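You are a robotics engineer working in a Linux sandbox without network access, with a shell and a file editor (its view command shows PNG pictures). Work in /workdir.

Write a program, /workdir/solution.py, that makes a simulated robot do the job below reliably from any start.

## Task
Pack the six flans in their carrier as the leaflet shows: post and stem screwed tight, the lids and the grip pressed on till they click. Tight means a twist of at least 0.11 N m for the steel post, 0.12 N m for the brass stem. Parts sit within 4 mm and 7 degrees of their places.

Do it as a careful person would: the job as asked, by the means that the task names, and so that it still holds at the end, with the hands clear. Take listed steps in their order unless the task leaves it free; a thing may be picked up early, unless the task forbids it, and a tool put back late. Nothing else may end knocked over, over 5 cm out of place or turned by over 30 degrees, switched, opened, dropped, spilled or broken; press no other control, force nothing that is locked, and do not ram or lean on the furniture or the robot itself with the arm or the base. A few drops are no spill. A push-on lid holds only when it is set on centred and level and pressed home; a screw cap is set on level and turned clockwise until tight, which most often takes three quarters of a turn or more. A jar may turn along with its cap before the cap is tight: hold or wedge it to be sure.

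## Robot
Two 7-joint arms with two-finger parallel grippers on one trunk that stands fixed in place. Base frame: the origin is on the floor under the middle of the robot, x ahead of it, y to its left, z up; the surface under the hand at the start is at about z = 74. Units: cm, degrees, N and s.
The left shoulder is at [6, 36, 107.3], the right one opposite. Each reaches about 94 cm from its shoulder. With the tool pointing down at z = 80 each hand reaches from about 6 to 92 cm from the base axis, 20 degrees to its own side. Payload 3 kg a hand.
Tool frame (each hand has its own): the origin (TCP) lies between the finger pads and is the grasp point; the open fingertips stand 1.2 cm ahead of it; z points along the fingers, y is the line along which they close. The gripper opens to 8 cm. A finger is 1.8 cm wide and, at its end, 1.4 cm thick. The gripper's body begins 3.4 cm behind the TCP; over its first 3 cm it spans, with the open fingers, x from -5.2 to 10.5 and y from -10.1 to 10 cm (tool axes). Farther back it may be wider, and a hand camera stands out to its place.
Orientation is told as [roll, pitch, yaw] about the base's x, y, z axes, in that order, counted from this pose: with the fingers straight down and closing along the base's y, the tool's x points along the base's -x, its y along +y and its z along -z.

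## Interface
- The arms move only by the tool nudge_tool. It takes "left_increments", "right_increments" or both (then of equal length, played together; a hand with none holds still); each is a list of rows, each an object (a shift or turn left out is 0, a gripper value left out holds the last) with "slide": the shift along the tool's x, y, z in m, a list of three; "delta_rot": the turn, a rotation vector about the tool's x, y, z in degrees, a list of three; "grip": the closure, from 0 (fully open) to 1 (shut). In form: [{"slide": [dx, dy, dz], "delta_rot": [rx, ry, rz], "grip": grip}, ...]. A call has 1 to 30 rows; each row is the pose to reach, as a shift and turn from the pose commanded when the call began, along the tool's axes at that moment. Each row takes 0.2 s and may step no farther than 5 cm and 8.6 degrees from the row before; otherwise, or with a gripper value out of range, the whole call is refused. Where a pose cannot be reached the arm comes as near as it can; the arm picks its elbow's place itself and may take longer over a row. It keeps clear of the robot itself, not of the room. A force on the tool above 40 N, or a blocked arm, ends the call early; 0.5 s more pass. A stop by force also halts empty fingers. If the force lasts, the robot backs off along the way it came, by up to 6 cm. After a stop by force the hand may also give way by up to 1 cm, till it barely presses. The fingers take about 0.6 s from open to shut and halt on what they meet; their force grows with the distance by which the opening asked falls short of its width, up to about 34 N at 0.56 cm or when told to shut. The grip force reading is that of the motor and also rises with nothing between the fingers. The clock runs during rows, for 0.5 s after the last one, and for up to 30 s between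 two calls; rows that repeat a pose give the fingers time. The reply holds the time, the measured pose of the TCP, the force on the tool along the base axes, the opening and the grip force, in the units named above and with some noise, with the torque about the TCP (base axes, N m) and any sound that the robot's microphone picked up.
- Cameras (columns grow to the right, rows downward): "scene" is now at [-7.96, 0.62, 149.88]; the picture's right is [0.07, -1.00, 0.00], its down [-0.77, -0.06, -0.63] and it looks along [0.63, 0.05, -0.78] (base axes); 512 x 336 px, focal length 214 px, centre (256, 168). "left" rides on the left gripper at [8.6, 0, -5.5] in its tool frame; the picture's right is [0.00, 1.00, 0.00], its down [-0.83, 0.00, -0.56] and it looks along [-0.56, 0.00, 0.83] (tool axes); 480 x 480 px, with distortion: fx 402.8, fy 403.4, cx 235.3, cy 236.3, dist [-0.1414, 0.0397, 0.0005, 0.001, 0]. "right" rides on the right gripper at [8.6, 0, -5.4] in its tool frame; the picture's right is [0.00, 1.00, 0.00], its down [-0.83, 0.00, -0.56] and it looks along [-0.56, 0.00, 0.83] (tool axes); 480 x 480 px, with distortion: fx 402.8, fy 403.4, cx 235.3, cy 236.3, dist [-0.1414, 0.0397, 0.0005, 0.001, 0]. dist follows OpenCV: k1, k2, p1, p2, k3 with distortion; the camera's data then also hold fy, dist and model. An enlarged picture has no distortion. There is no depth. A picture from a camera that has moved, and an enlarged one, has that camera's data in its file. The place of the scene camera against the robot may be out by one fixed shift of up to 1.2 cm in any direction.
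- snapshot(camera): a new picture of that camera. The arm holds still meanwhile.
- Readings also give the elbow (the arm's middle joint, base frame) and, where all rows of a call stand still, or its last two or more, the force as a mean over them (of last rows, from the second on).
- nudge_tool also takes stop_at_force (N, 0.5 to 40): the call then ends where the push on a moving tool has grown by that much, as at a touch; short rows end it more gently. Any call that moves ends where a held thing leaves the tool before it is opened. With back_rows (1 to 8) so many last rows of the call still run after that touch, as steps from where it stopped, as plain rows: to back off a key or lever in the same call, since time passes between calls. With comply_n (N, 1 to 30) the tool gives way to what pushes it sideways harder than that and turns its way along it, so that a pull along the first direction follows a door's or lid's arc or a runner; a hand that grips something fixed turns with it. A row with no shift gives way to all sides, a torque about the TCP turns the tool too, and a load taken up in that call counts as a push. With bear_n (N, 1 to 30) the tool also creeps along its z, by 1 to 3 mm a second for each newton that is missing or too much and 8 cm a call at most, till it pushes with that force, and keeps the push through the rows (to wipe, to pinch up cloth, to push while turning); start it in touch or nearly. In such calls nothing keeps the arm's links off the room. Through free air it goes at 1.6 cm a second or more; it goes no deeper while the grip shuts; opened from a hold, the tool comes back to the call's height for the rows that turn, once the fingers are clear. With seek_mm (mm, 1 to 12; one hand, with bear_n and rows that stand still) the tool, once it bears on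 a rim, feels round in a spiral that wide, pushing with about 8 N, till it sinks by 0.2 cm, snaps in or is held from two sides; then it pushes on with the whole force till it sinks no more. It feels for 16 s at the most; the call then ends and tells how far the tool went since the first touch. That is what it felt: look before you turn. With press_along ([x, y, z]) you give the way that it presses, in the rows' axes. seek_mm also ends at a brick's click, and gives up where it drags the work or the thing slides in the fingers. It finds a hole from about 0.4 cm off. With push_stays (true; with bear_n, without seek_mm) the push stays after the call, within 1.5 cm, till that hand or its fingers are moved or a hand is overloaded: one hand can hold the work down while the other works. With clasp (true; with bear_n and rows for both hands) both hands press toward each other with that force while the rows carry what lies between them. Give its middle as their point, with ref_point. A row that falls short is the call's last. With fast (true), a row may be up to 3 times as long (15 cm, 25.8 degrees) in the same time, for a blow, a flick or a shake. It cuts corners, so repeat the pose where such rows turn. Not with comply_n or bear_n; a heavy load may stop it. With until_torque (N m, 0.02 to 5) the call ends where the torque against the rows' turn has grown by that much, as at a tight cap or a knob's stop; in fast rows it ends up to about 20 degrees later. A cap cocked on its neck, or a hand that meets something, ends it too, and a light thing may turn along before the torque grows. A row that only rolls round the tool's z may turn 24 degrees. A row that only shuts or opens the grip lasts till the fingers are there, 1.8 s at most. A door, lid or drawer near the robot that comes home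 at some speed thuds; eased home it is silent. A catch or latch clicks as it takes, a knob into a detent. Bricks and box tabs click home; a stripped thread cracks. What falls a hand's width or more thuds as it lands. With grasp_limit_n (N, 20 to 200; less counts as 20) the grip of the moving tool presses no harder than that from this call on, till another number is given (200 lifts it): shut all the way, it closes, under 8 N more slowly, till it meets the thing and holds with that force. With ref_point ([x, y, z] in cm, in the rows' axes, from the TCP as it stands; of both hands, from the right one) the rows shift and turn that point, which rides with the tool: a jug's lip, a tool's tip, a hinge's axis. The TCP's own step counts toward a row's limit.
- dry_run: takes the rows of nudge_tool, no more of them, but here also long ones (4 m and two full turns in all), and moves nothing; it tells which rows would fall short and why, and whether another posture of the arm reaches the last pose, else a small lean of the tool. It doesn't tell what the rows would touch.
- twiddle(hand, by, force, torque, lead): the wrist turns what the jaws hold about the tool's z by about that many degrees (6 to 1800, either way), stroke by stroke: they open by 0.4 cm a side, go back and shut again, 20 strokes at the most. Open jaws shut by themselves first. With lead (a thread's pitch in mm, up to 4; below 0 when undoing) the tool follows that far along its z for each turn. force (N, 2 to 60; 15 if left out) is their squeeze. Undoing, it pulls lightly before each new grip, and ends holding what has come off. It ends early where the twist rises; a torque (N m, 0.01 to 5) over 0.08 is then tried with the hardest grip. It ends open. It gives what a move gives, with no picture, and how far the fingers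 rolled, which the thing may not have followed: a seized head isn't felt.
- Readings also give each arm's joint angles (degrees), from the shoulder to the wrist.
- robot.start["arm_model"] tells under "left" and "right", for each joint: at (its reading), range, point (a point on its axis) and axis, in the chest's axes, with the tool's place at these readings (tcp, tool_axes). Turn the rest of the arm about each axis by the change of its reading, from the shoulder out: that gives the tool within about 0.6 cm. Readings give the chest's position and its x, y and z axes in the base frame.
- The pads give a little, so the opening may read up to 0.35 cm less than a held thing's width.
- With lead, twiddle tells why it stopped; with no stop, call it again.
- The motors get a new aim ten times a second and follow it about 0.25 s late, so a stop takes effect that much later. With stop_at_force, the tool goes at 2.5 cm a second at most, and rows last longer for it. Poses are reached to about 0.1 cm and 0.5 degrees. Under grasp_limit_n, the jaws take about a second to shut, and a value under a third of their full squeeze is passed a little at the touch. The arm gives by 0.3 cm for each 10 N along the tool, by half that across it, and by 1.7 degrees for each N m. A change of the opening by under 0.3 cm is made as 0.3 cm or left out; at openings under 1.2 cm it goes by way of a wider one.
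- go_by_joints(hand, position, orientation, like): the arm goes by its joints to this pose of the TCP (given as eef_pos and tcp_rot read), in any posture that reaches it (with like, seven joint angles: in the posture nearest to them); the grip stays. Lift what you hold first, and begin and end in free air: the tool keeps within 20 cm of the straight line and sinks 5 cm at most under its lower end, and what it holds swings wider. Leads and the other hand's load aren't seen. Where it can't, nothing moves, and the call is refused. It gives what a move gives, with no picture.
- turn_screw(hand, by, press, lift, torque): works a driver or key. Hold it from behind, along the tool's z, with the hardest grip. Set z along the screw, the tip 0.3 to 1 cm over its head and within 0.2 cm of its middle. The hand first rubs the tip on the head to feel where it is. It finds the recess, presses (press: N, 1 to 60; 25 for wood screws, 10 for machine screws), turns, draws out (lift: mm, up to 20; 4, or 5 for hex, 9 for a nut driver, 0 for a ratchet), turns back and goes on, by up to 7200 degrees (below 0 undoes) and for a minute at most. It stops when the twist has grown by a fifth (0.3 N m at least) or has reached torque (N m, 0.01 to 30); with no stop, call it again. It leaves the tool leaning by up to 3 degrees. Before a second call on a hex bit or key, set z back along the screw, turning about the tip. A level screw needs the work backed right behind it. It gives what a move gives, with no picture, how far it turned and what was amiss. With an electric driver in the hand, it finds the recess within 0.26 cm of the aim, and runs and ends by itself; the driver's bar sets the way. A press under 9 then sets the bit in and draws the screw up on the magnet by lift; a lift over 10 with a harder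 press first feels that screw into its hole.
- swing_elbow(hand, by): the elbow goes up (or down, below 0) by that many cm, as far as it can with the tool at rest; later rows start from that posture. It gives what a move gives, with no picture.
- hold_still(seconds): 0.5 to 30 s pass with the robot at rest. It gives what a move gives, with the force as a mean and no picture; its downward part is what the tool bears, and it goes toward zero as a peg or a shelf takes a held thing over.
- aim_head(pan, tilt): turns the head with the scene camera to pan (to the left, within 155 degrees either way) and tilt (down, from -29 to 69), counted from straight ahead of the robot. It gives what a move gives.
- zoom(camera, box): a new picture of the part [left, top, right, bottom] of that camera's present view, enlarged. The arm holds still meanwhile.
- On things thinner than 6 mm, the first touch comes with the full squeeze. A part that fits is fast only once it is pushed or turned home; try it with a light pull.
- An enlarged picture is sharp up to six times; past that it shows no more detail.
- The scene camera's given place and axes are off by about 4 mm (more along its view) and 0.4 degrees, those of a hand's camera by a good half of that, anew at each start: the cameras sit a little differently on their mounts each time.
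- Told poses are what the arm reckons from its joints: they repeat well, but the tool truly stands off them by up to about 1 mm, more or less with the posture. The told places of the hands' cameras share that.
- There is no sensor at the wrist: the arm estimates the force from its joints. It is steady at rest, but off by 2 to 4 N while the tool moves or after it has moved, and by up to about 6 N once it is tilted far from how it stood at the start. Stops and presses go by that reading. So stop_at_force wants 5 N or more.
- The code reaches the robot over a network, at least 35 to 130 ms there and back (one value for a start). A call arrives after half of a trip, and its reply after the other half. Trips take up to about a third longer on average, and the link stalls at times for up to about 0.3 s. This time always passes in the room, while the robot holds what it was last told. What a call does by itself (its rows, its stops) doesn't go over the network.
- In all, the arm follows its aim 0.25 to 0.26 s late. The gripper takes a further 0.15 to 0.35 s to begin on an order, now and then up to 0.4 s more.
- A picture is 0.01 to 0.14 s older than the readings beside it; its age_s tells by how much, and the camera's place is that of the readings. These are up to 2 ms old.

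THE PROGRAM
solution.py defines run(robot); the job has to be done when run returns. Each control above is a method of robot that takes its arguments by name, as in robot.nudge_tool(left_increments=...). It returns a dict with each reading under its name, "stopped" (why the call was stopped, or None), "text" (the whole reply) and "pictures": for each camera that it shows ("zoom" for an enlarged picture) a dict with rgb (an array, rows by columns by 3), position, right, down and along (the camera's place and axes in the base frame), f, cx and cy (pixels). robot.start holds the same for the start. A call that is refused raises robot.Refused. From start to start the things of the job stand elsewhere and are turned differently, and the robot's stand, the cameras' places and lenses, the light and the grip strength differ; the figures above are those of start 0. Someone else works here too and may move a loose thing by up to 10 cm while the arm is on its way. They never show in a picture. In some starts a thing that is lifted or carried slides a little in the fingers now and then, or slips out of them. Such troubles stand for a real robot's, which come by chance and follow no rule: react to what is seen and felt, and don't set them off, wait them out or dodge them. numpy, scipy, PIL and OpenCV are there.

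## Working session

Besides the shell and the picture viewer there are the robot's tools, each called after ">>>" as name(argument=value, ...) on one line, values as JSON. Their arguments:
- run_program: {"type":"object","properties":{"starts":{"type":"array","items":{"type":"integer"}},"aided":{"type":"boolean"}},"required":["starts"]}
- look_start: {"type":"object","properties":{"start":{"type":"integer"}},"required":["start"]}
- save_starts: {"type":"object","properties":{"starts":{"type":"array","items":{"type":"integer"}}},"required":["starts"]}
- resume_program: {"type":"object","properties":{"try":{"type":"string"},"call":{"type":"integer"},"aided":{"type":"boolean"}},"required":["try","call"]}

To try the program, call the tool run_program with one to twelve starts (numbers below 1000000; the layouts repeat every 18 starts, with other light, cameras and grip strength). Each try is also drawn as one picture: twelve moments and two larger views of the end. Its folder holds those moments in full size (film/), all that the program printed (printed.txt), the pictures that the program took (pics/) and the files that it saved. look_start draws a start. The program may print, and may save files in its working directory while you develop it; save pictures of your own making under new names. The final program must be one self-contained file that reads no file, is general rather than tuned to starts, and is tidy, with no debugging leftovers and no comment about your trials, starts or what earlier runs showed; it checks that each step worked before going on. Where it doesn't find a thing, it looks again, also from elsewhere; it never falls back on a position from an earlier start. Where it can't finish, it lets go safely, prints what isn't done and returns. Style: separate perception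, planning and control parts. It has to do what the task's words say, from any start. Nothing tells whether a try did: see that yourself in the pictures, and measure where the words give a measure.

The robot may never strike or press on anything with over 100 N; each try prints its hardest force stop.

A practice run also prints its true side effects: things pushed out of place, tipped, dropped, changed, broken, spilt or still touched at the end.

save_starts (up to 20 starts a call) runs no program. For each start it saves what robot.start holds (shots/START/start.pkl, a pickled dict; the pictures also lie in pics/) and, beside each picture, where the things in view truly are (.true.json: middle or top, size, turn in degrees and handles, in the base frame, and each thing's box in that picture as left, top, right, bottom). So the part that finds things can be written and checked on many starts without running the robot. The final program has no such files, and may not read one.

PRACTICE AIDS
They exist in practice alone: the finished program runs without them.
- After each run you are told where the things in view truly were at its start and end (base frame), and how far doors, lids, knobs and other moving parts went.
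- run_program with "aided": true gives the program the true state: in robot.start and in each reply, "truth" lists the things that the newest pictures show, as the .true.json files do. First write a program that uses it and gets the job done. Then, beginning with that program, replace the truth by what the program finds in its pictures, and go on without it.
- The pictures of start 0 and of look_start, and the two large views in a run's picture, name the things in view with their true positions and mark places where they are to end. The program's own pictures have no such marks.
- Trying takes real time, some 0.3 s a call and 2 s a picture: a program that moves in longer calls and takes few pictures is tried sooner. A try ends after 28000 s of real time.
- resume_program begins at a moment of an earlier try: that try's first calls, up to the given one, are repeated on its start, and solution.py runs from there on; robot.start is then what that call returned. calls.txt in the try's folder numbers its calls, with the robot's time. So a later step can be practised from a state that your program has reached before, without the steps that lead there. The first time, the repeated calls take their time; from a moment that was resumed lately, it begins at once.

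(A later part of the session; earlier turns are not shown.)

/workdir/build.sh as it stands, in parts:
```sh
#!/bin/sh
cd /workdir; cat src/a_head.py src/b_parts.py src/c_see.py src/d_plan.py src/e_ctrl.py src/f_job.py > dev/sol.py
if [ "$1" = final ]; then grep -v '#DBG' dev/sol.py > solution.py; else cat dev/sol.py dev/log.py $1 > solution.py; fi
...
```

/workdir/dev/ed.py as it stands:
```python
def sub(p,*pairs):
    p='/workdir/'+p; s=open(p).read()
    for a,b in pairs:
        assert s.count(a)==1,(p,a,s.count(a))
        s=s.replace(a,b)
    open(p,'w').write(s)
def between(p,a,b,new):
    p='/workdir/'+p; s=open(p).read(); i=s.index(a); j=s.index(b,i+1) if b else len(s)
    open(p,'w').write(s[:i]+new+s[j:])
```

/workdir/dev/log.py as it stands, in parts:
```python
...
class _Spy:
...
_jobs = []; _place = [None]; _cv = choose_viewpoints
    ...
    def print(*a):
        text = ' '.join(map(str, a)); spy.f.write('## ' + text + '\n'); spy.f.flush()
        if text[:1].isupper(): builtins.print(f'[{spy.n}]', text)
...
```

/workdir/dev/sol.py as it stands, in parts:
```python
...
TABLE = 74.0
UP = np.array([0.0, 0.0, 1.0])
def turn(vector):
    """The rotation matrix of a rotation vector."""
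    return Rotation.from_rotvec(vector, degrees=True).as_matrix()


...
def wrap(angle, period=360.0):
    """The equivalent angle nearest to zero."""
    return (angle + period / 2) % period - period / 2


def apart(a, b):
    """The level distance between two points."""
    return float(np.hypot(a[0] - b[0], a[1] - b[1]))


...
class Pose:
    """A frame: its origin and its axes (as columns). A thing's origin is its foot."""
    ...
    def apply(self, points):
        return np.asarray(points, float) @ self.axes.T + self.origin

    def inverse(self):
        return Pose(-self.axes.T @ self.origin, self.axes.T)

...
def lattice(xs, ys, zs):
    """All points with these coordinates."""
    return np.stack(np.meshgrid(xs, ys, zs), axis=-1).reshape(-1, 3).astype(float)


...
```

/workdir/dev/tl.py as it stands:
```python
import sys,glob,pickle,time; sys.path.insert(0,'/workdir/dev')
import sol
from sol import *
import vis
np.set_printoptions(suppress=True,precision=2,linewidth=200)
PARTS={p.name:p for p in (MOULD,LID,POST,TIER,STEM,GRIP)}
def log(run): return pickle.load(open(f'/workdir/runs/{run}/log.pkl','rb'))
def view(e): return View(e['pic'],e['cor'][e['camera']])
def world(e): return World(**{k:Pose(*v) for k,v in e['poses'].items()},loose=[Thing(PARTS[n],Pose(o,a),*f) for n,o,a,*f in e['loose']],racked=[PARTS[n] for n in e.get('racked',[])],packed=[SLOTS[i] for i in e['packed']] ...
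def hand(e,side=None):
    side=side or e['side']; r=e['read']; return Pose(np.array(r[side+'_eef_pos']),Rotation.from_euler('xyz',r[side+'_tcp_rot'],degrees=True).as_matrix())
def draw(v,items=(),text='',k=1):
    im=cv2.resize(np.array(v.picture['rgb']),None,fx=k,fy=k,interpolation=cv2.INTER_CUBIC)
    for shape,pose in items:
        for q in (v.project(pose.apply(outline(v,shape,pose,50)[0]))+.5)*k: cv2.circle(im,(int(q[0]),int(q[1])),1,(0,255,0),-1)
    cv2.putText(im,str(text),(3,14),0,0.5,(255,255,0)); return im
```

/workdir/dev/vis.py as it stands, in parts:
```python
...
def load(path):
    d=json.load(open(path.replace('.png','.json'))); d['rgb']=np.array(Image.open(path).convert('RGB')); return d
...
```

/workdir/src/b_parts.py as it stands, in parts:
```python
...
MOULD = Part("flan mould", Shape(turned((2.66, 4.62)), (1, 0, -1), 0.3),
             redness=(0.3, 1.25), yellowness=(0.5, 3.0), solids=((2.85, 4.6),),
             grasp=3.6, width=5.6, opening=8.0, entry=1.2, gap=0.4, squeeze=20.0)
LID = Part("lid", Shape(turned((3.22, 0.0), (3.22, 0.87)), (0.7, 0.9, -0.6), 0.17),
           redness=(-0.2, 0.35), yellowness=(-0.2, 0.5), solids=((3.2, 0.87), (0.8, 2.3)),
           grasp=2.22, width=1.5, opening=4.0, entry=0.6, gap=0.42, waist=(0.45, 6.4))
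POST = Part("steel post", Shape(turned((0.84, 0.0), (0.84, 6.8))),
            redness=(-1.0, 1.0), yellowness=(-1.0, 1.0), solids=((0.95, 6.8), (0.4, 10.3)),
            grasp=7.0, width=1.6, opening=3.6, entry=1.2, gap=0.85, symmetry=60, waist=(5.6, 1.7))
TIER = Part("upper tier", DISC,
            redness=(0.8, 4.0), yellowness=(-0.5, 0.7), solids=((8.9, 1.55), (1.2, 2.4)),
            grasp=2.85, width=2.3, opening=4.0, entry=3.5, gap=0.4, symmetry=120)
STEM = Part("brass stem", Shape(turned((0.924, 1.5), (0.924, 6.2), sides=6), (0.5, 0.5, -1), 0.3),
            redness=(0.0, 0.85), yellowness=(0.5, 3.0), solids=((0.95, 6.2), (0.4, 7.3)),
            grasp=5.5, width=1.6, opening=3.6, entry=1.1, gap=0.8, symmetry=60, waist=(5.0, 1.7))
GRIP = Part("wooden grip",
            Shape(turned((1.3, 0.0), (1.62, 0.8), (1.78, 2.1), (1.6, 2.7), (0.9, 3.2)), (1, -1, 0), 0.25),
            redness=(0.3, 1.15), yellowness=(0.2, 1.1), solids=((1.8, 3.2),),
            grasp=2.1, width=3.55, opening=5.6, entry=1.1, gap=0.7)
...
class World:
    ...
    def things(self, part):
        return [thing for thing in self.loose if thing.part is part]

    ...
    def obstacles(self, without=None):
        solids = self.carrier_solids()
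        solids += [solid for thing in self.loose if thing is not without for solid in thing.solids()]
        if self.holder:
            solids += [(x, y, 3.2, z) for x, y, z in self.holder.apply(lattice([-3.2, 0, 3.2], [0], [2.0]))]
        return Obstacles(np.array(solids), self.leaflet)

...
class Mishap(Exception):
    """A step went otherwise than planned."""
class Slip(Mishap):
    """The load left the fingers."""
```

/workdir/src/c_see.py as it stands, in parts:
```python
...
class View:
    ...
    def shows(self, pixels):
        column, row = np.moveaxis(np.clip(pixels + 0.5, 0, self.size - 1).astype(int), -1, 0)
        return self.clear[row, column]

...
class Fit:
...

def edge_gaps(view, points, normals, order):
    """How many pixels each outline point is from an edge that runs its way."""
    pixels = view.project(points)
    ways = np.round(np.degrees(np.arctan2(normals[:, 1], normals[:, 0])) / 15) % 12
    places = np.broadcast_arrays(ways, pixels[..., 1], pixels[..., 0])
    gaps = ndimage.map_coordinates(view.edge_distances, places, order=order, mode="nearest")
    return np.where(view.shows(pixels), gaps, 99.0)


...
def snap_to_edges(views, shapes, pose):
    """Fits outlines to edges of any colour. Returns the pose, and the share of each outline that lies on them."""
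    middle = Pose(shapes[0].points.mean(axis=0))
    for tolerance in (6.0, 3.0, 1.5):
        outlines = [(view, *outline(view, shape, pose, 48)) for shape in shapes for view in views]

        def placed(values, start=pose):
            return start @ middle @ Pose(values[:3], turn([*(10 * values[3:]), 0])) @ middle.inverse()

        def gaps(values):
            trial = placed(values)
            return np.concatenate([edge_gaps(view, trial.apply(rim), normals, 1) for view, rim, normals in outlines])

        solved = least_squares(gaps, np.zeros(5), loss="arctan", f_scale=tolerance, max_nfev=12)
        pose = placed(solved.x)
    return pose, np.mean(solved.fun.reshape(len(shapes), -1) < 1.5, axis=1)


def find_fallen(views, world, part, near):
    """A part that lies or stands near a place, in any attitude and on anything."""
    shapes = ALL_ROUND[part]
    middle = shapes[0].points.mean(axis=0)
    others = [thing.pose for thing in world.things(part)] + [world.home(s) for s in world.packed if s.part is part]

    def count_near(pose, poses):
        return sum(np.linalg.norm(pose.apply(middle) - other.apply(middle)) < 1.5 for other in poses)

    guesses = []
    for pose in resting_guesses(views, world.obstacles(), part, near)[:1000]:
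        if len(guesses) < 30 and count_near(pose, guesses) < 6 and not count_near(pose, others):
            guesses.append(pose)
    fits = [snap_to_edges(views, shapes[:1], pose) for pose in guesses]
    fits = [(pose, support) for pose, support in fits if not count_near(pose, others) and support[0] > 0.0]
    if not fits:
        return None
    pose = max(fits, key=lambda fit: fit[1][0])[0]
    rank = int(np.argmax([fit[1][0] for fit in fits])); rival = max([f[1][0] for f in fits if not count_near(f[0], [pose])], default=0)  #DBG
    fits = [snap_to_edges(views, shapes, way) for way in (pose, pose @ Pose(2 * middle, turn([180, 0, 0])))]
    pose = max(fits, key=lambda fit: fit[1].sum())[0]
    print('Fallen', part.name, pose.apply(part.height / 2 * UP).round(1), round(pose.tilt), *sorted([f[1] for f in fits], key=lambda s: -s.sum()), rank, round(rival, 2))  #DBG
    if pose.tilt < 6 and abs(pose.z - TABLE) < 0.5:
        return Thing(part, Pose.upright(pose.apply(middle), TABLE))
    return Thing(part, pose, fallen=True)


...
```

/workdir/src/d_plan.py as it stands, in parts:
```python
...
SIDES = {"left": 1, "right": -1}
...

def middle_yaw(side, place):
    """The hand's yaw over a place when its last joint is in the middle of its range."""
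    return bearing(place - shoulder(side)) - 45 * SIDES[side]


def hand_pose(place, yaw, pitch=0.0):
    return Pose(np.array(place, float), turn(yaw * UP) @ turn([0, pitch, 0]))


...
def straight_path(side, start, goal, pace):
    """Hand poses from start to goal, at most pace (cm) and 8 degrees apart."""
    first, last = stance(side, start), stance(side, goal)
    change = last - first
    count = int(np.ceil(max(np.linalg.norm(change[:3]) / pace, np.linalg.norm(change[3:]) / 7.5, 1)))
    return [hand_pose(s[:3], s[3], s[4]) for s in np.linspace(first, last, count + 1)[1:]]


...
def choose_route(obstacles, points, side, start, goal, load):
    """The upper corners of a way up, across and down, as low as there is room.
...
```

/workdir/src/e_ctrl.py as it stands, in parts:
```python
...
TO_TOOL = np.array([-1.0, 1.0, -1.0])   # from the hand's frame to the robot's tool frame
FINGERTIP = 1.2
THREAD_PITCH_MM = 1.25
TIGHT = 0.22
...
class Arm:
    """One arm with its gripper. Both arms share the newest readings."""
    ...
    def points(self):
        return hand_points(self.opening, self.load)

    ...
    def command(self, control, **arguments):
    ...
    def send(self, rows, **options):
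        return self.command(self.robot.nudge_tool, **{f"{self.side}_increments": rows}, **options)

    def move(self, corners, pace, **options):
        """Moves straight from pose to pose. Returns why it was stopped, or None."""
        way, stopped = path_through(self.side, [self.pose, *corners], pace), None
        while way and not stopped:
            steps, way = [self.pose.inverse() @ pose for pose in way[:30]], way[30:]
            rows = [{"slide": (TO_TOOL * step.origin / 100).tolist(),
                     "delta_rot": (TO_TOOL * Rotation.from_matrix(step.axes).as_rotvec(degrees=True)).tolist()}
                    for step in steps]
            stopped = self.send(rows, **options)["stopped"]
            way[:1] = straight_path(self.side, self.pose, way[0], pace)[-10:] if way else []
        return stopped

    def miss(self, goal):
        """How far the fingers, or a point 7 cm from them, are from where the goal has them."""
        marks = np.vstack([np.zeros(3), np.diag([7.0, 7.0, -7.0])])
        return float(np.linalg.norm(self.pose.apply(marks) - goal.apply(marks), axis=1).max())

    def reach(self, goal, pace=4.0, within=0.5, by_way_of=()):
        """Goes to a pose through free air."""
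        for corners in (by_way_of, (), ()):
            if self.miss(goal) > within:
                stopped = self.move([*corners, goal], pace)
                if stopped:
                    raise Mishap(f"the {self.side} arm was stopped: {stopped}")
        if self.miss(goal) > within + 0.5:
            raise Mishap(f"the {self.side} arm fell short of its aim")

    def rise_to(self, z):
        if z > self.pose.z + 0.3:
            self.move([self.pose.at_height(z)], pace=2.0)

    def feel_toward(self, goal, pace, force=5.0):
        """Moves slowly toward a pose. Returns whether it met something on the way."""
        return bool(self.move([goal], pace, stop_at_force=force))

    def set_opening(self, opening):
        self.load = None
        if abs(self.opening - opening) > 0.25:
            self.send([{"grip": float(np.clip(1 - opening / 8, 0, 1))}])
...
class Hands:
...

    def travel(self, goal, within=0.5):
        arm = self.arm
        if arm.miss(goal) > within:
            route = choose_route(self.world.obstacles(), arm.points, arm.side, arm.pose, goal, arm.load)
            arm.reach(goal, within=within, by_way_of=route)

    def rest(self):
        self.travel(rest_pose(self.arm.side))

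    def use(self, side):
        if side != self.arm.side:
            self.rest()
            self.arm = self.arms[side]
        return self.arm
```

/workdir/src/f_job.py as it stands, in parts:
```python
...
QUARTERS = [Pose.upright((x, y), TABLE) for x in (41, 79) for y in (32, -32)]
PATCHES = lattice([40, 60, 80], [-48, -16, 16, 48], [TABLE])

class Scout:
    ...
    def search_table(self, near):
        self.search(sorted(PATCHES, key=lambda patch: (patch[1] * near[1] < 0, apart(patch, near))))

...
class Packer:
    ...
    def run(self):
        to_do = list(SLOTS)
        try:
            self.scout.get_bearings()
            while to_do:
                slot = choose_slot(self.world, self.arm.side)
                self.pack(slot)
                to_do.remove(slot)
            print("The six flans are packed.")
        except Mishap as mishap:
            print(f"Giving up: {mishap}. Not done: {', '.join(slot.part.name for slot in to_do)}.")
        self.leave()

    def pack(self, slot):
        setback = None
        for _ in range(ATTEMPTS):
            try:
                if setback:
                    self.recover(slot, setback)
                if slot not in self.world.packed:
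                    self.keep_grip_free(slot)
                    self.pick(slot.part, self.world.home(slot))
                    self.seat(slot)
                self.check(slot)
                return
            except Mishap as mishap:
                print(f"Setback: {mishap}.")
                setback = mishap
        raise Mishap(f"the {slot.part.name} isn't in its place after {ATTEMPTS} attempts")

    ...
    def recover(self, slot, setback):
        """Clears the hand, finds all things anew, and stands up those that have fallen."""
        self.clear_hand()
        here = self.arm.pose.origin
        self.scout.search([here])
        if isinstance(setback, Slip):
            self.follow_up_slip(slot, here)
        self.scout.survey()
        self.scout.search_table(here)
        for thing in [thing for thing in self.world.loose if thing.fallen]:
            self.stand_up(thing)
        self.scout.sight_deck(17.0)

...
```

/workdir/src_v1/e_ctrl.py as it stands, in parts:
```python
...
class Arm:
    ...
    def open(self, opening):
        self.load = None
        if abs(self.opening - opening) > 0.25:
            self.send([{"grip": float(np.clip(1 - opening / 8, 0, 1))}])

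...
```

```bash
cd /workdir && python - <<'EOF'
exec(open('dev/ed.py').read())
sub('src/c_see.py',
('''    return np.where(view.shows(pixels), gaps, 99.0)''','''    return np.where(view.shows(pixels), gaps, OUT_OF_VIEW)'''),
('''def edge_gaps(''','''OUT_OF_VIEW = 1000.0


def edge_gaps('''),
('''    return pose, np.mean(solved.fun.reshape(len(shapes), -1) < 1.5, axis=1)
''','''    left = solved.fun.reshape(len(shapes), -1)
    return pose, np.mean(left < 1.5, axis=1) / np.maximum(np.mean(left < OUT_OF_VIEW, axis=1), 0.65)


def right_way_up(views, shapes, pose):
    """The pose or its reverse, whichever shows the marks. A mark on the underside can't be expected to."""
    def merit(fit):
        (bulk, *marks), hidden = fit[1], fit[0].tilt > 120
        return 2 * bulk + sum(max(mark, 0.35 * hidden) for mark in marks)

    reverse = pose @ Pose(2 * shapes[0].points.mean(axis=0), turn([180, 0, 0]))
    return max((snap_to_edges(views, shapes, way) for way in (pose, reverse)), key=merit)[0]
'''))
between('src/c_see.py','    fits = [(pose, support) for pose, support in fits if not count_near','    if pose.tilt < 6 and abs','''    fits = [(support[0], pose) for pose, support in fits if not count_near(pose, others)]
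    support, pose = max(fits, key=lambda fit: fit[0], default=(0.0, None))
    if support < 0.62:
        print(' no', part.name, pose and pose.origin.round(1), round(support, 2))  #DBG
        return None
    pose = right_way_up(views, shapes, pose)
    print('Fallen', part.name, pose.apply(part.height / 2 * UP).round(1), round(pose.tilt), round(support, 2))  #DBG
''')
sub('src/b_parts.py',
('''    """The load left the fingers."""
''','''    """The load left the fingers."""


class Shortfall(Mishap):
    """The arm doesn't reach a pose from its present posture."""


class DeadEnd(Exception):
    """The job can't be finished."""
'''))
sub('src/e_ctrl.py',
('''            stopped = self.send(rows, **options)["stopped"]
            way[:1] = straight_path(self.side, self.pose, way[0], pace)[-10:] if way else []
''','''            stopped = self.send(rows, **options)["stopped"]
            way = way[30:] if self.miss(way[:30][-1]) < 0.8 else []
'''),
('''            steps, way = [self.pose.inverse() @ pose for pose in way[:30]], way[30:]
''','''            way[:1] = straight_path(self.side, self.pose, way[0], pace)
            steps = [self.pose.inverse() @ pose for pose in way[:30]]
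'''))
between('src/e_ctrl.py','    def reach(self','    def rise_to','''    def reach(self, goal, pace=4.0, within=0.5, by_way_of=()):
        """Goes to a pose through free air."""
        for corners in (by_way_of, (), ()):
            if self.miss(goal) <= within:
                return
            stopped = self.move([*corners, goal], pace)
            if stopped:
                raise Mishap(f"the {self.side} arm was stopped: {stopped}")
            if self.miss(goal) > within + 1.2:
                break
        if self.miss(goal) > within + 0.5:
            raise Shortfall(f"the {self.side} arm fell short of its aim")

    def unwind(self):
        """Brings the arm, high over the table, into a posture far from the ends of its joints."""
        pose = unwinding_pose(self.side)
        self.rise_to(pose.z)
        self.command(self.robot.go_by_joints, hand=self.side, position=pose.origin.tolist(),
                     orientation=[0, 0, pose.yaw], like=EASY_POSTURE)

''')
between('src/e_ctrl.py','    def travel(self','    def rest(self','''    def travel(self, goal, within=0.5):
        """Takes the working hand to a pose, past the things on the table."""
        try:
            self.follow_route(goal, within)
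        except Shortfall:
            print('Unwind')  #DBG
            self.arm.unwind()
            self.follow_route(goal, within)

    def follow_route(self, goal, within):
        arm = self.arm
        if arm.miss(goal) > within:
            route = choose_route(self.world.obstacles(), arm.points, arm.side, arm.pose, goal, arm.load)
            arm.reach(goal, within=within, by_way_of=route)

''')
sub('src/e_ctrl.py',('''FINGERTIP = 1.2
''','''EASY_POSTURE = [0, 15, 0, 110, 0, 55, -45]
FINGERTIP = 1.2
'''))
sub('src/d_plan.py',('''def middle_yaw(''','''def unwinding_pose(side):
    place = np.array([62.0, 20.0 * SIDES[side], 110.0])
    return hand_pose(place, middle_yaw(side, place))


def middle_yaw('''))
sub('src/f_job.py',
('''PATCHES = lattice([40, 60, 80], [-48, -16, 16, 48], [TABLE])''','''PATCHES = lattice([32, 56, 80], [-55, -33, -11, 11, 33, 55], [TABLE])'''),
('''        except Mishap as mishap:
            print(f"Giving up: {mishap}.''','''        except (Mishap, DeadEnd) as trouble:
            print(f"Giving up: {trouble}.'''),
('''        raise Mishap(f"the {slot.part.name} isn't in its place after''','''        raise DeadEnd(f"the {slot.part.name} isn't in its place after'''),
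('''        self.scout.search_table(here)
''','''        self.scout.search_table(here)
        if slot not in self.world.packed and not self.world.things(slot.part):
            raise DeadEnd(f"no {slot.part.name} is to be found on the table")
'''))
EOF
cat > dev/inject.py <<'EOF'

# ---- practice only: let go of loads on the way, to exercise the recovery
_RATE = {MOULD: 0.2, LID: 0.2, POST: 0.4, TIER: 0.4, STEM: 0.4, GRIP: 0.4}
_send = Arm.send; _state = {}
def _send2(self, rows, **options):
    spy = self.robot
    if 'rng' not in _state: _state['rng'] = np.random.default_rng(_SEED + int(np.asarray(spy.start['pictures']['scene']['rgb']).sum())); _state['done'] = set()
    rng = _state['rng']; k = len(_jobs[-1].world.packed)
    names = [f.name for f in traceback.extract_stack()]
    if self.load and len(rows) > 5 and 'seat' in names and 'travel' in names and k not in _state['done']:
        _state['done'].add(k)
        if rng.random() < _RATE[self.load.part]:
            at = int(rng.integers(0, len(rows) - 1))
            rows = [dict(r, grip=max(0.0, 1 - (self.opening + 1.0) / 8)) if i >= at else r for i, r in enumerate(rows[:at + 2])]
            name = self.load.part.name; self.load = None
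            _send(self, rows, **options); spy.hold_still(seconds=1)
            t = min([t for t in spy.T if t['name'].split()[-1] == name.split()[-1]], key=lambda t: apart(t['centre'], self.pose.origin) - 20 * (t['tilt'] > 3), default=None)
            print('DROP', k, name, self.pose.origin.round(0), 'r', round(apart(self.pose.origin, _jobs[-1].world.base.origin)), '->', t and (t['centre'], t['tilt']))
            raise Slip('dropped')
    return _send(self, rows, **options)
Arm.send = _send2
_QUIET = True; _SEED = 0
EOF
./build.sh dev/inject.py; grep -o '"right_joint angles[^]]*' /dev/null; python - <<'EOF'
exec(open('/workdir/dev/tl.py').read())
for e in log('014_start26')[:14]:
    if e['camera']!='scene': s=e['camera']; print(s,e['read'][s+'_joint angles'],round(wrap(hand(e).yaw-middle_yaw(s,hand(e).origin))))
EOF
```

```text
left [19.1, 42.3, 7.2, 84.9, -5.8, 53.1, 68.4] 110
left [4.8, 44.1, 25.7, 86.5, -21.9, 54.6, -33.2] 0
left [-8.5, 50.3, 43.8, 86.3, -38.4, 58.9, -134.9] -110
left [-8.5, 50.3, 43.8, 86.3, -38.4, 58.9, -134.9] -110
right [28.0, 53.8, 8.1, 64.5, -7.4, 61.9, 68.2] -110
right [18.3, 56.2, 24.4, 64.2, -22.8, 64.0, -35.6] 0
right [9.9, 61.5, 40.6, 62.1, -37.7, 68.4, -140.2] 110
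right [9.9, 61.5, 40.6, 62.1, -37.7, 68.4, -140.2] 110
```

>>> run_program(starts=[21,23,26,28], aided=true)

```text
start 21: the program ran to its end; ended at 1480 s after 643 calls; force stops 0; side effects: none; picture: runs/016_start21/film.png
truly, at the start (base frame, cm): flan carrier base middle [54.6, -5.1, 75.4], turned -94.0 degrees; upper flan tier middle [69.7, 16.5, 75.2], turned -90.0 degrees; filled flan mould middle [69.9, -4.1, 76.3], turned 39.0 degrees; filled flan mould middle [40.5, -25.9, 76.3], turned -144.0 degrees; filled flan mould middle [68.4, -20.6, 76.3], turned -164.0 degrees; filled flan mould middle [78.1, -47.4, 76.3], turned 72.0 degrees; filled flan mould middle [89.0, -33.4, 76.3], turned -25.0 degrees; filled flan mould middle [57.0, -29.7, 76.3], turned -120.0 degrees; steel post middle [77.0, -20.3, 79.6], turned -91.0 degrees; brass stem middle [76.9, -26.7, 78.1], turned -91.0 degrees; wooden grip middle [74.3, -12.0, 75.6], turned 173.0 degrees; white flan lid middle [41.5, 13.2, 75.1], turned -51.0 degrees; white flan lid middle [48.0, 23.3, 75.1], turned -161.0 degrees; white flan lid middle [63.4, 32.8, 75.1], turned -149.0 degrees; white flan lid middle [41.6, 36.9, 75.1], turned -124.0 degrees; white flan lid middle [78.8, 37.4, 75.1], turned -148.0 degrees
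truly, at the end (base frame, cm): flan carrier base middle [54.6, -5.0, 75.4], turned -95.0 degrees; upper flan tier middle [54.6, -5.0, 83.6], turned -96.0 degrees; filled flan mould middle [51.3, -9.6, 77.5], turned -150.0 degrees; filled flan mould middle [52.2, 0.1, 77.5], turned 143.0 degrees; filled flan mould middle [52.3, 0.1, 85.1], turned -67.0 degrees; filled flan mould middle [60.2, -5.7, 85.1], turned -23.0 degrees; filled flan mould middle [51.3, -9.5, 85.1], turned -123.0 degrees; steel post middle [54.6, -5.0, 80.8], turned -65.0 degrees; brass stem middle [54.6, -5.0, 88.5], turned -144.0 degrees; wooden grip middle [54.6, -5.0, 92.6], turned 176.0 degrees; white flan lid middle [52.3, 0.1, 88.0], turned -57.0 degrees; white flan lid middle [51.3, -9.5, 88.0], turned -165.0 degrees; white flan lid middle [60.2, -5.7, 88.0], turned -156.0 degrees; white flan lid middle [52.2, 0.1, 80.4], turned -129.0 degrees; white flan lid middle [51.3, -9.6, 80.4], turned 97.0 degrees
[43] DROP 0 flan mould [65. -5. 82.] r 11 -> ([68.6, -4.4, 76.3], 0)
[43] Setback: dropped.
[53] Fallen flan mould [68.6 -4.4 76.3] 3 0.89
[95] Fallen flan mould [ 78.1 -47.3  76.4] 4 0.79
[178] DROP 4 lid [ 39.  34. 101.] r 42 -> ([41.2, 37.1, 75.1], 0)
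[178] Setback: dropped.
[189] Fallen lid [41.2 37.1 75.1] 2 0.9
[308] DROP 9 flan mould [60. -5. 91.] r 6 -> ([52.0, -10.3, 84.8], 4)
[308] Setback: dropped.
[352] Fallen flan mould [ 65.  -25.3  76.7] 79 0.89
[352] Righting 19 right [ 64.8 -24.1  76.9  99.9  30. ] 35
[355] Setback: the fingers met something on their way to the flan mould.
[365] Fallen flan mould [ 65.  -25.7  76.5] 86 0.76
[397] Fallen lid [ 89.1 -33.5  76.5] 144 0.72
[397] Righting 32 right [ 64.8 -24.   77.4  96.5  25. ] 35
[406] Righting 154 right [ 88.5 -33.7  77.9  23.6 -15. ] 35
[419] Setback: the flan mould isn't where it was.
[451] Fallen flan mould [ 65.  -34.9  76.4] 10 0.82
[451] Fallen flan mould [ 70.4 -46.5  76.3] 1 0.62
[451] Righting 2 right [ 65.2 -35.   77.6  -7.3   5. ] 5
[546] DROP 13 lid [41. -9. 92.] r 14 -> ([39.9, -8.7, 75.1], 0)
[546] Setback: dropped.
[558] Fallen lid [39.9 -8.6 75.2] 2 0.89
[587] Skew 8.5
[633] Seek wooden grip 0.12
[640] The six flans are packed.
packed 16 cpu 209

start 23: the program ran to its end; ended at 505 s after 279 calls; force stops 0; side effects: none; picture: runs/016_start23/film.png
truly, at the start (base frame, cm): flan carrier base middle [69.7, 6.2, 75.4], turned -92.0 degrees; upper flan tier middle [74.0, 26.5, 75.2], turned -90.0 degrees; filled flan mould middle [60.1, -9.5, 76.3], turned 2.0 degrees; filled flan mould middle [72.2, -24.8, 76.3], turned 90.0 degrees; filled flan mould middle [59.6, -19.8, 76.3], turned 174.0 degrees; filled flan mould middle [48.0, -14.8, 76.3], turned -99.0 degrees; filled flan mould middle [46.7, -33.5, 76.3], turned 117.0 degrees; filled flan mould middle [67.9, -37.3, 76.3], turned 144.0 degrees; steel post middle [78.6, -7.5, 79.6], turned -85.0 degrees; brass stem middle [79.2, -13.9, 78.1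], turned -85.0 degrees; wooden grip middle [86.8, -16.2, 75.6], turned 170.0 degrees; white flan lid middle [51.2, 21.1, 75.1], turned -167.0 degrees; white flan lid middle [52.4, 40.4, 75.1], turned -1.0 degrees; white flan lid middle [41.1, 30.7, 75.1], turned 154.0 degrees; white flan lid middle [50.9, 51.2, 75.1], turned 176.0 degrees; white flan lid middle [61.0, 42.6, 75.1], turned -7.0 degrees
truly, at the end (base frame, cm): flan carrier base middle [69.7, 6.2, 75.4], turned -92.0 degrees; upper flan tier middle [74.0, 26.5, 75.2], turned -90.0 degrees; filled flan mould middle [66.9, 1.3, 77.5], turned 1.0 degrees; filled flan mould middle [75.5, 6.0, 77.5], turned 88.0 degrees; filled flan mould middle [59.6, -19.8, 76.3], turned 174.0 degrees; filled flan mould middle [67.1, 11.1, 77.5], turned -80.0 degrees; filled flan mould middle [46.7, -33.5, 76.3], turned 117.0 degrees; filled flan mould middle [67.9, -37.3, 76.3], turned 144.0 degrees; steel post middle [71.9, -8.3, 74.8], turned -16.0 degrees; brass stem middle [79.2, -13.9, 78.1], turned -85.0 degrees; wooden grip middle [86.8, -16.2, 75.6], turned 170.0 degrees; white flan lid middle [51.2, 21.1, 75.1], turned -167.0 degrees; white flan lid middle [67.1, 11.1, 80.4], turned -2.0 degrees; white flan lid middle [41.1, 30.7, 75.1], turned 154.0 degrees; white flan lid middle [50.9, 51.2, 75.1], turned 176.0 degrees; white flan lid middle [75.5, 6.0, 80.4], turned -9.0 degrees
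[159] Setback: the steel post slipped out of the fingers.
[190] DROP 6 steel post [73.  1. 89.] r 6 -> ([71.9, -8.3, 74.8], 90)
[190] Setback: dropped.
[203] Fallen steel post [72.  -8.2 75.5] 97 0.74
[209] Righting 116 right [ 71.8  -9.   76.3  73.9 -25. ] 68
[212] Setback: the fingers met something on their way to the steel post.
[223] Fallen steel post [72.2 -8.4 75.4] 89 0.79
[230] Righting 160 right [ 72.   -9.2  76.2  73.4 -25. ] 64
[233] Setback: the fingers met something on their way to the steel post.
[244] Fallen steel post [72.1 -8.3 74.9] 89 0.77
[251] Righting 131 right [ 71.8  -9.   75.7  73.4 -20. ] 68
[254] Setback: the fingers met something on their way to the steel post.
[265] Fallen steel post [72.2 -8.5 75.4] 89 0.76
[272] Righting 125 right [ 72.   -9.2  76.3  73.3 -20. ] 68
[276] Setback: the fingers met something on their way to the steel post.
[276] Giving up: the steel post isn't in its place after 6 attempts. Not done: steel post, upper tier, flan mould, flan mould, flan mould, lid, lid, lid, brass stem, wooden grip.
packed 6 cpu 62

start 26: the program ran to its end; ended at 911 s after 429 calls; force stops 0; side effects: none; picture: runs/016_start26/film.png
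truly, at the start (base frame, cm): flan carrier base middle [70.3, 6.1, 75.4], turned -89.0 degrees; upper flan tier middle [66.8, 28.8, 75.2], turned -81.0 degrees; filled flan mould middle [71.7, -21.6, 76.3], turned -139.0 degrees; filled flan mould middle [49.2, -18.3, 76.3], turned -129.0 degrees; filled flan mould middle [54.7, 2.8, 76.3], turned -18.0 degrees; filled flan mould middle [39.6, -20.8, 76.3], turned 147.0 degrees; filled flan mould middle [47.4, -33.6, 76.3], turned -179.0 degrees; filled flan mould middle [67.6, -40.4, 76.3], turned 109.0 degrees; steel post middle [62.1, -18.2, 79.6], turned -81.0 degrees; brass stem middle [63.1, -24.5, 78.1], turned -81.0 degrees; wooden grip middle [41.3, -7.4, 75.6], turned 17.0 degrees; white flan lid middle [45.7, 47.3, 75.1], turned 51.0 degrees; white flan lid middle [35.2, 25.5, 75.1], turned 33.0 degrees; white flan lid middle [60.4, 55.2, 75.1], turned -120.0 degrees; white flan lid middle [46.3, 12.5, 75.1], turned -167.0 degrees; white flan lid middle [81.3, 45.5, 75.1], turned -26.0 degrees
truly, at the end (base frame, cm): flan carrier base middle [70.2, 6.0, 75.4], turned -90.0 degrees; upper flan tier middle [70.2, 6.1, 83.6], turned -89.0 degrees; filled flan mould middle [67.3, 10.9, 85.1], turned -96.0 degrees; filled flan mould middle [67.4, 1.2, 77.5], turned -18.0 degrees; filled flan mould middle [67.4, 10.9, 77.5], turned 177.0 degrees; filled flan mould middle [67.4, 1.1, 85.1], turned -180.0 degrees; filled flan mould middle [75.8, 6.1, 85.1], turned 98.0 degrees; steel post middle [70.2, 6.0, 80.8], turned -60.0 degrees; brass stem middle [70.2, 6.0, 88.5], turned -77.0 degrees; wooden grip middle [70.2, 6.0, 92.6], turned 19.0 degrees; white flan lid middle [67.4, 10.9, 80.4], turned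 51.0 degrees; white flan lid middle [75.8, 6.1, 88.0], turned 33.0 degrees; white flan lid middle [67.3, 10.9, 88.0], turned -118.0 degrees; white flan lid middle [67.4, 1.1, 88.0], turned -168.0 degrees; white flan lid middle [67.4, 1.2, 80.4], turned 142.0 degrees
[159] Seek steel post 0.5
[168] Again steel post 0.74
[286] DROP 12 lid [68.  1. 91.] r 6 -> ([67.8, 1.3, 88.3], 7)
[286] Setback: dropped.
[297] Fallen lid [67.8  1.3 88.3] 6 0.99
[303] Righting 3 right [67.9  1.4 89.4 39.7 -0. ] 6
[388] DROP 15 wooden grip [41. -7. 89.] r 32 -> ([41.4, -7.2, 75.6], 0)
[388] Setback: dropped.
[399] Fallen wooden grip [41.4 -7.2 75.7] 1 0.99
[422] Seek wooden grip -0.01
[426] The six flans are packed.
packed 16 cpu 37

start 28: the program ran to its end; ended at 1132 s after 564 calls; force stops 0; side effects: none; picture: runs/016_start28/film.png
truly, at the start (base frame, cm): flan carrier base middle [44.1, 9.0, 75.4], turned -33.0 degrees; upper flan tier middle [69.5, 22.9, 75.2], turned -87.0 degrees; filled flan mould middle [63.6, -25.4, 76.3], turned 63.0 degrees; filled flan mould middle [58.5, -35.5, 76.3], turned 13.0 degrees; filled flan mould middle [62.9, -45.2, 76.3], turned 48.0 degrees; filled flan mould middle [47.4, -35.2, 76.3], turned 109.0 degrees; filled flan mould middle [65.6, -8.8, 76.3], turned -39.0 degrees; filled flan mould middle [39.9, -13.3, 76.3], turned -25.0 degrees; steel post middle [76.1, -13.1, 79.6], turned -84.0 degrees; brass stem middle [76.7, -19.5, 78.1], turned -84.0 degrees; wooden grip middle [67.6, -16.2, 75.6], turned -177.0 degrees; white flan lid middle [52.0, 47.5, 75.1], turned -13.0 degrees; white flan lid middle [53.7, 30.6, 75.1], turned -69.0 degrees; white flan lid middle [37.3, 29.7, 75.1], turned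 16.0 degrees; white flan lid middle [63.2, 46.4, 75.1], turned 110.0 degrees; white flan lid middle [86.4, 31.6, 75.1], turned 68.0 degrees
truly, at the end (base frame, cm): flan carrier base middle [44.1, 9.0, 75.4], turned -33.0 degrees; upper flan tier middle [44.0, 9.0, 83.6], turned -165.0 degrees; filled flan mould middle [45.7, 3.1, 85.8], turned -126.0 degrees; filled flan mould middle [38.6, 10.3, 85.1], turned -68.0 degrees; filled flan mould middle [48.1, 13.1, 85.7], turned -123.0 degrees; filled flan mould middle [38.5, 9.4, 77.5], turned 34.0 degrees; steel post middle [44.1, 9.0, 80.8], turned -63.0 degrees; brass stem middle [76.7, -19.5, 78.1], turned -84.0 degrees; wooden grip middle [67.6, -16.2, 75.6], turned -177.0 degrees; white flan lid middle [52.6, 32.5, 75.1], turned -66.0 degrees; white flan lid middle [48.1, 2.3, 87.0], turned 112.0 degrees; white flan lid middle [38.5, 9.4, 80.4], turned 13.0 degrees; white flan lid middle [86.4, 31.6, 75.1], turned 68.0 degrees
[43] DROP 0 flan mould [52. -6. 82.] r 17 -> ([54.8, -9.9, 76.3], 0)
[43] Setback: dropped.
[54] Fallen flan mould [ 54.8 -10.   76.3] 3 0.86
[87] Fallen flan mould [ 62.9 -45.2  76.4] 2 0.79
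[127] Setback: the flan mould isn't under the fingers.
[136] Fallen flan mould [62.  -4.5 76.2] 3 0.83
[296] Setback: the flan mould slipped out of the fingers.
[307] Fallen flan mould [ 41.2 -22.   76.5] 6 0.81
[314] Righting 1 right [ 41.4 -22.   77.8  14.8   5. ] 1
[391] DROP 12 lid [44. 35. 92.] r 26 -> ([45.3, 37.7, 75.1], 0)
[391] Setback: dropped.
[402] Fallen lid [45.3 37.6 74.4] 178 0.93
[408] Righting 86 left [  45.6   37.8   76.  -153.4  -25. ] 68
[422] Setback: the lid isn't where it was.
[433] Fallen lid [49.2 35.4 75.4] 147 0.99
[439] Righting 44 left [  49.1   35.3   76.4 -107.8  -30. ] 63
[456] Setback: the carrier isn't in view.
[482] Resight
[490] Seek lid 1.39
[490] Setback: the lid doesn't find its seat.
[516] Resight
[524] Seek lid 1.31
[524] Setback: the lid doesn't find its seat.
[556] Seek lid 1.47
[556] Setback: the lid doesn't find its seat.
[556] Giving up: the lid isn't in its place after 6 attempts. Not done: lid, lid, brass stem, wooden grip.
packed 12 cpu 104
```

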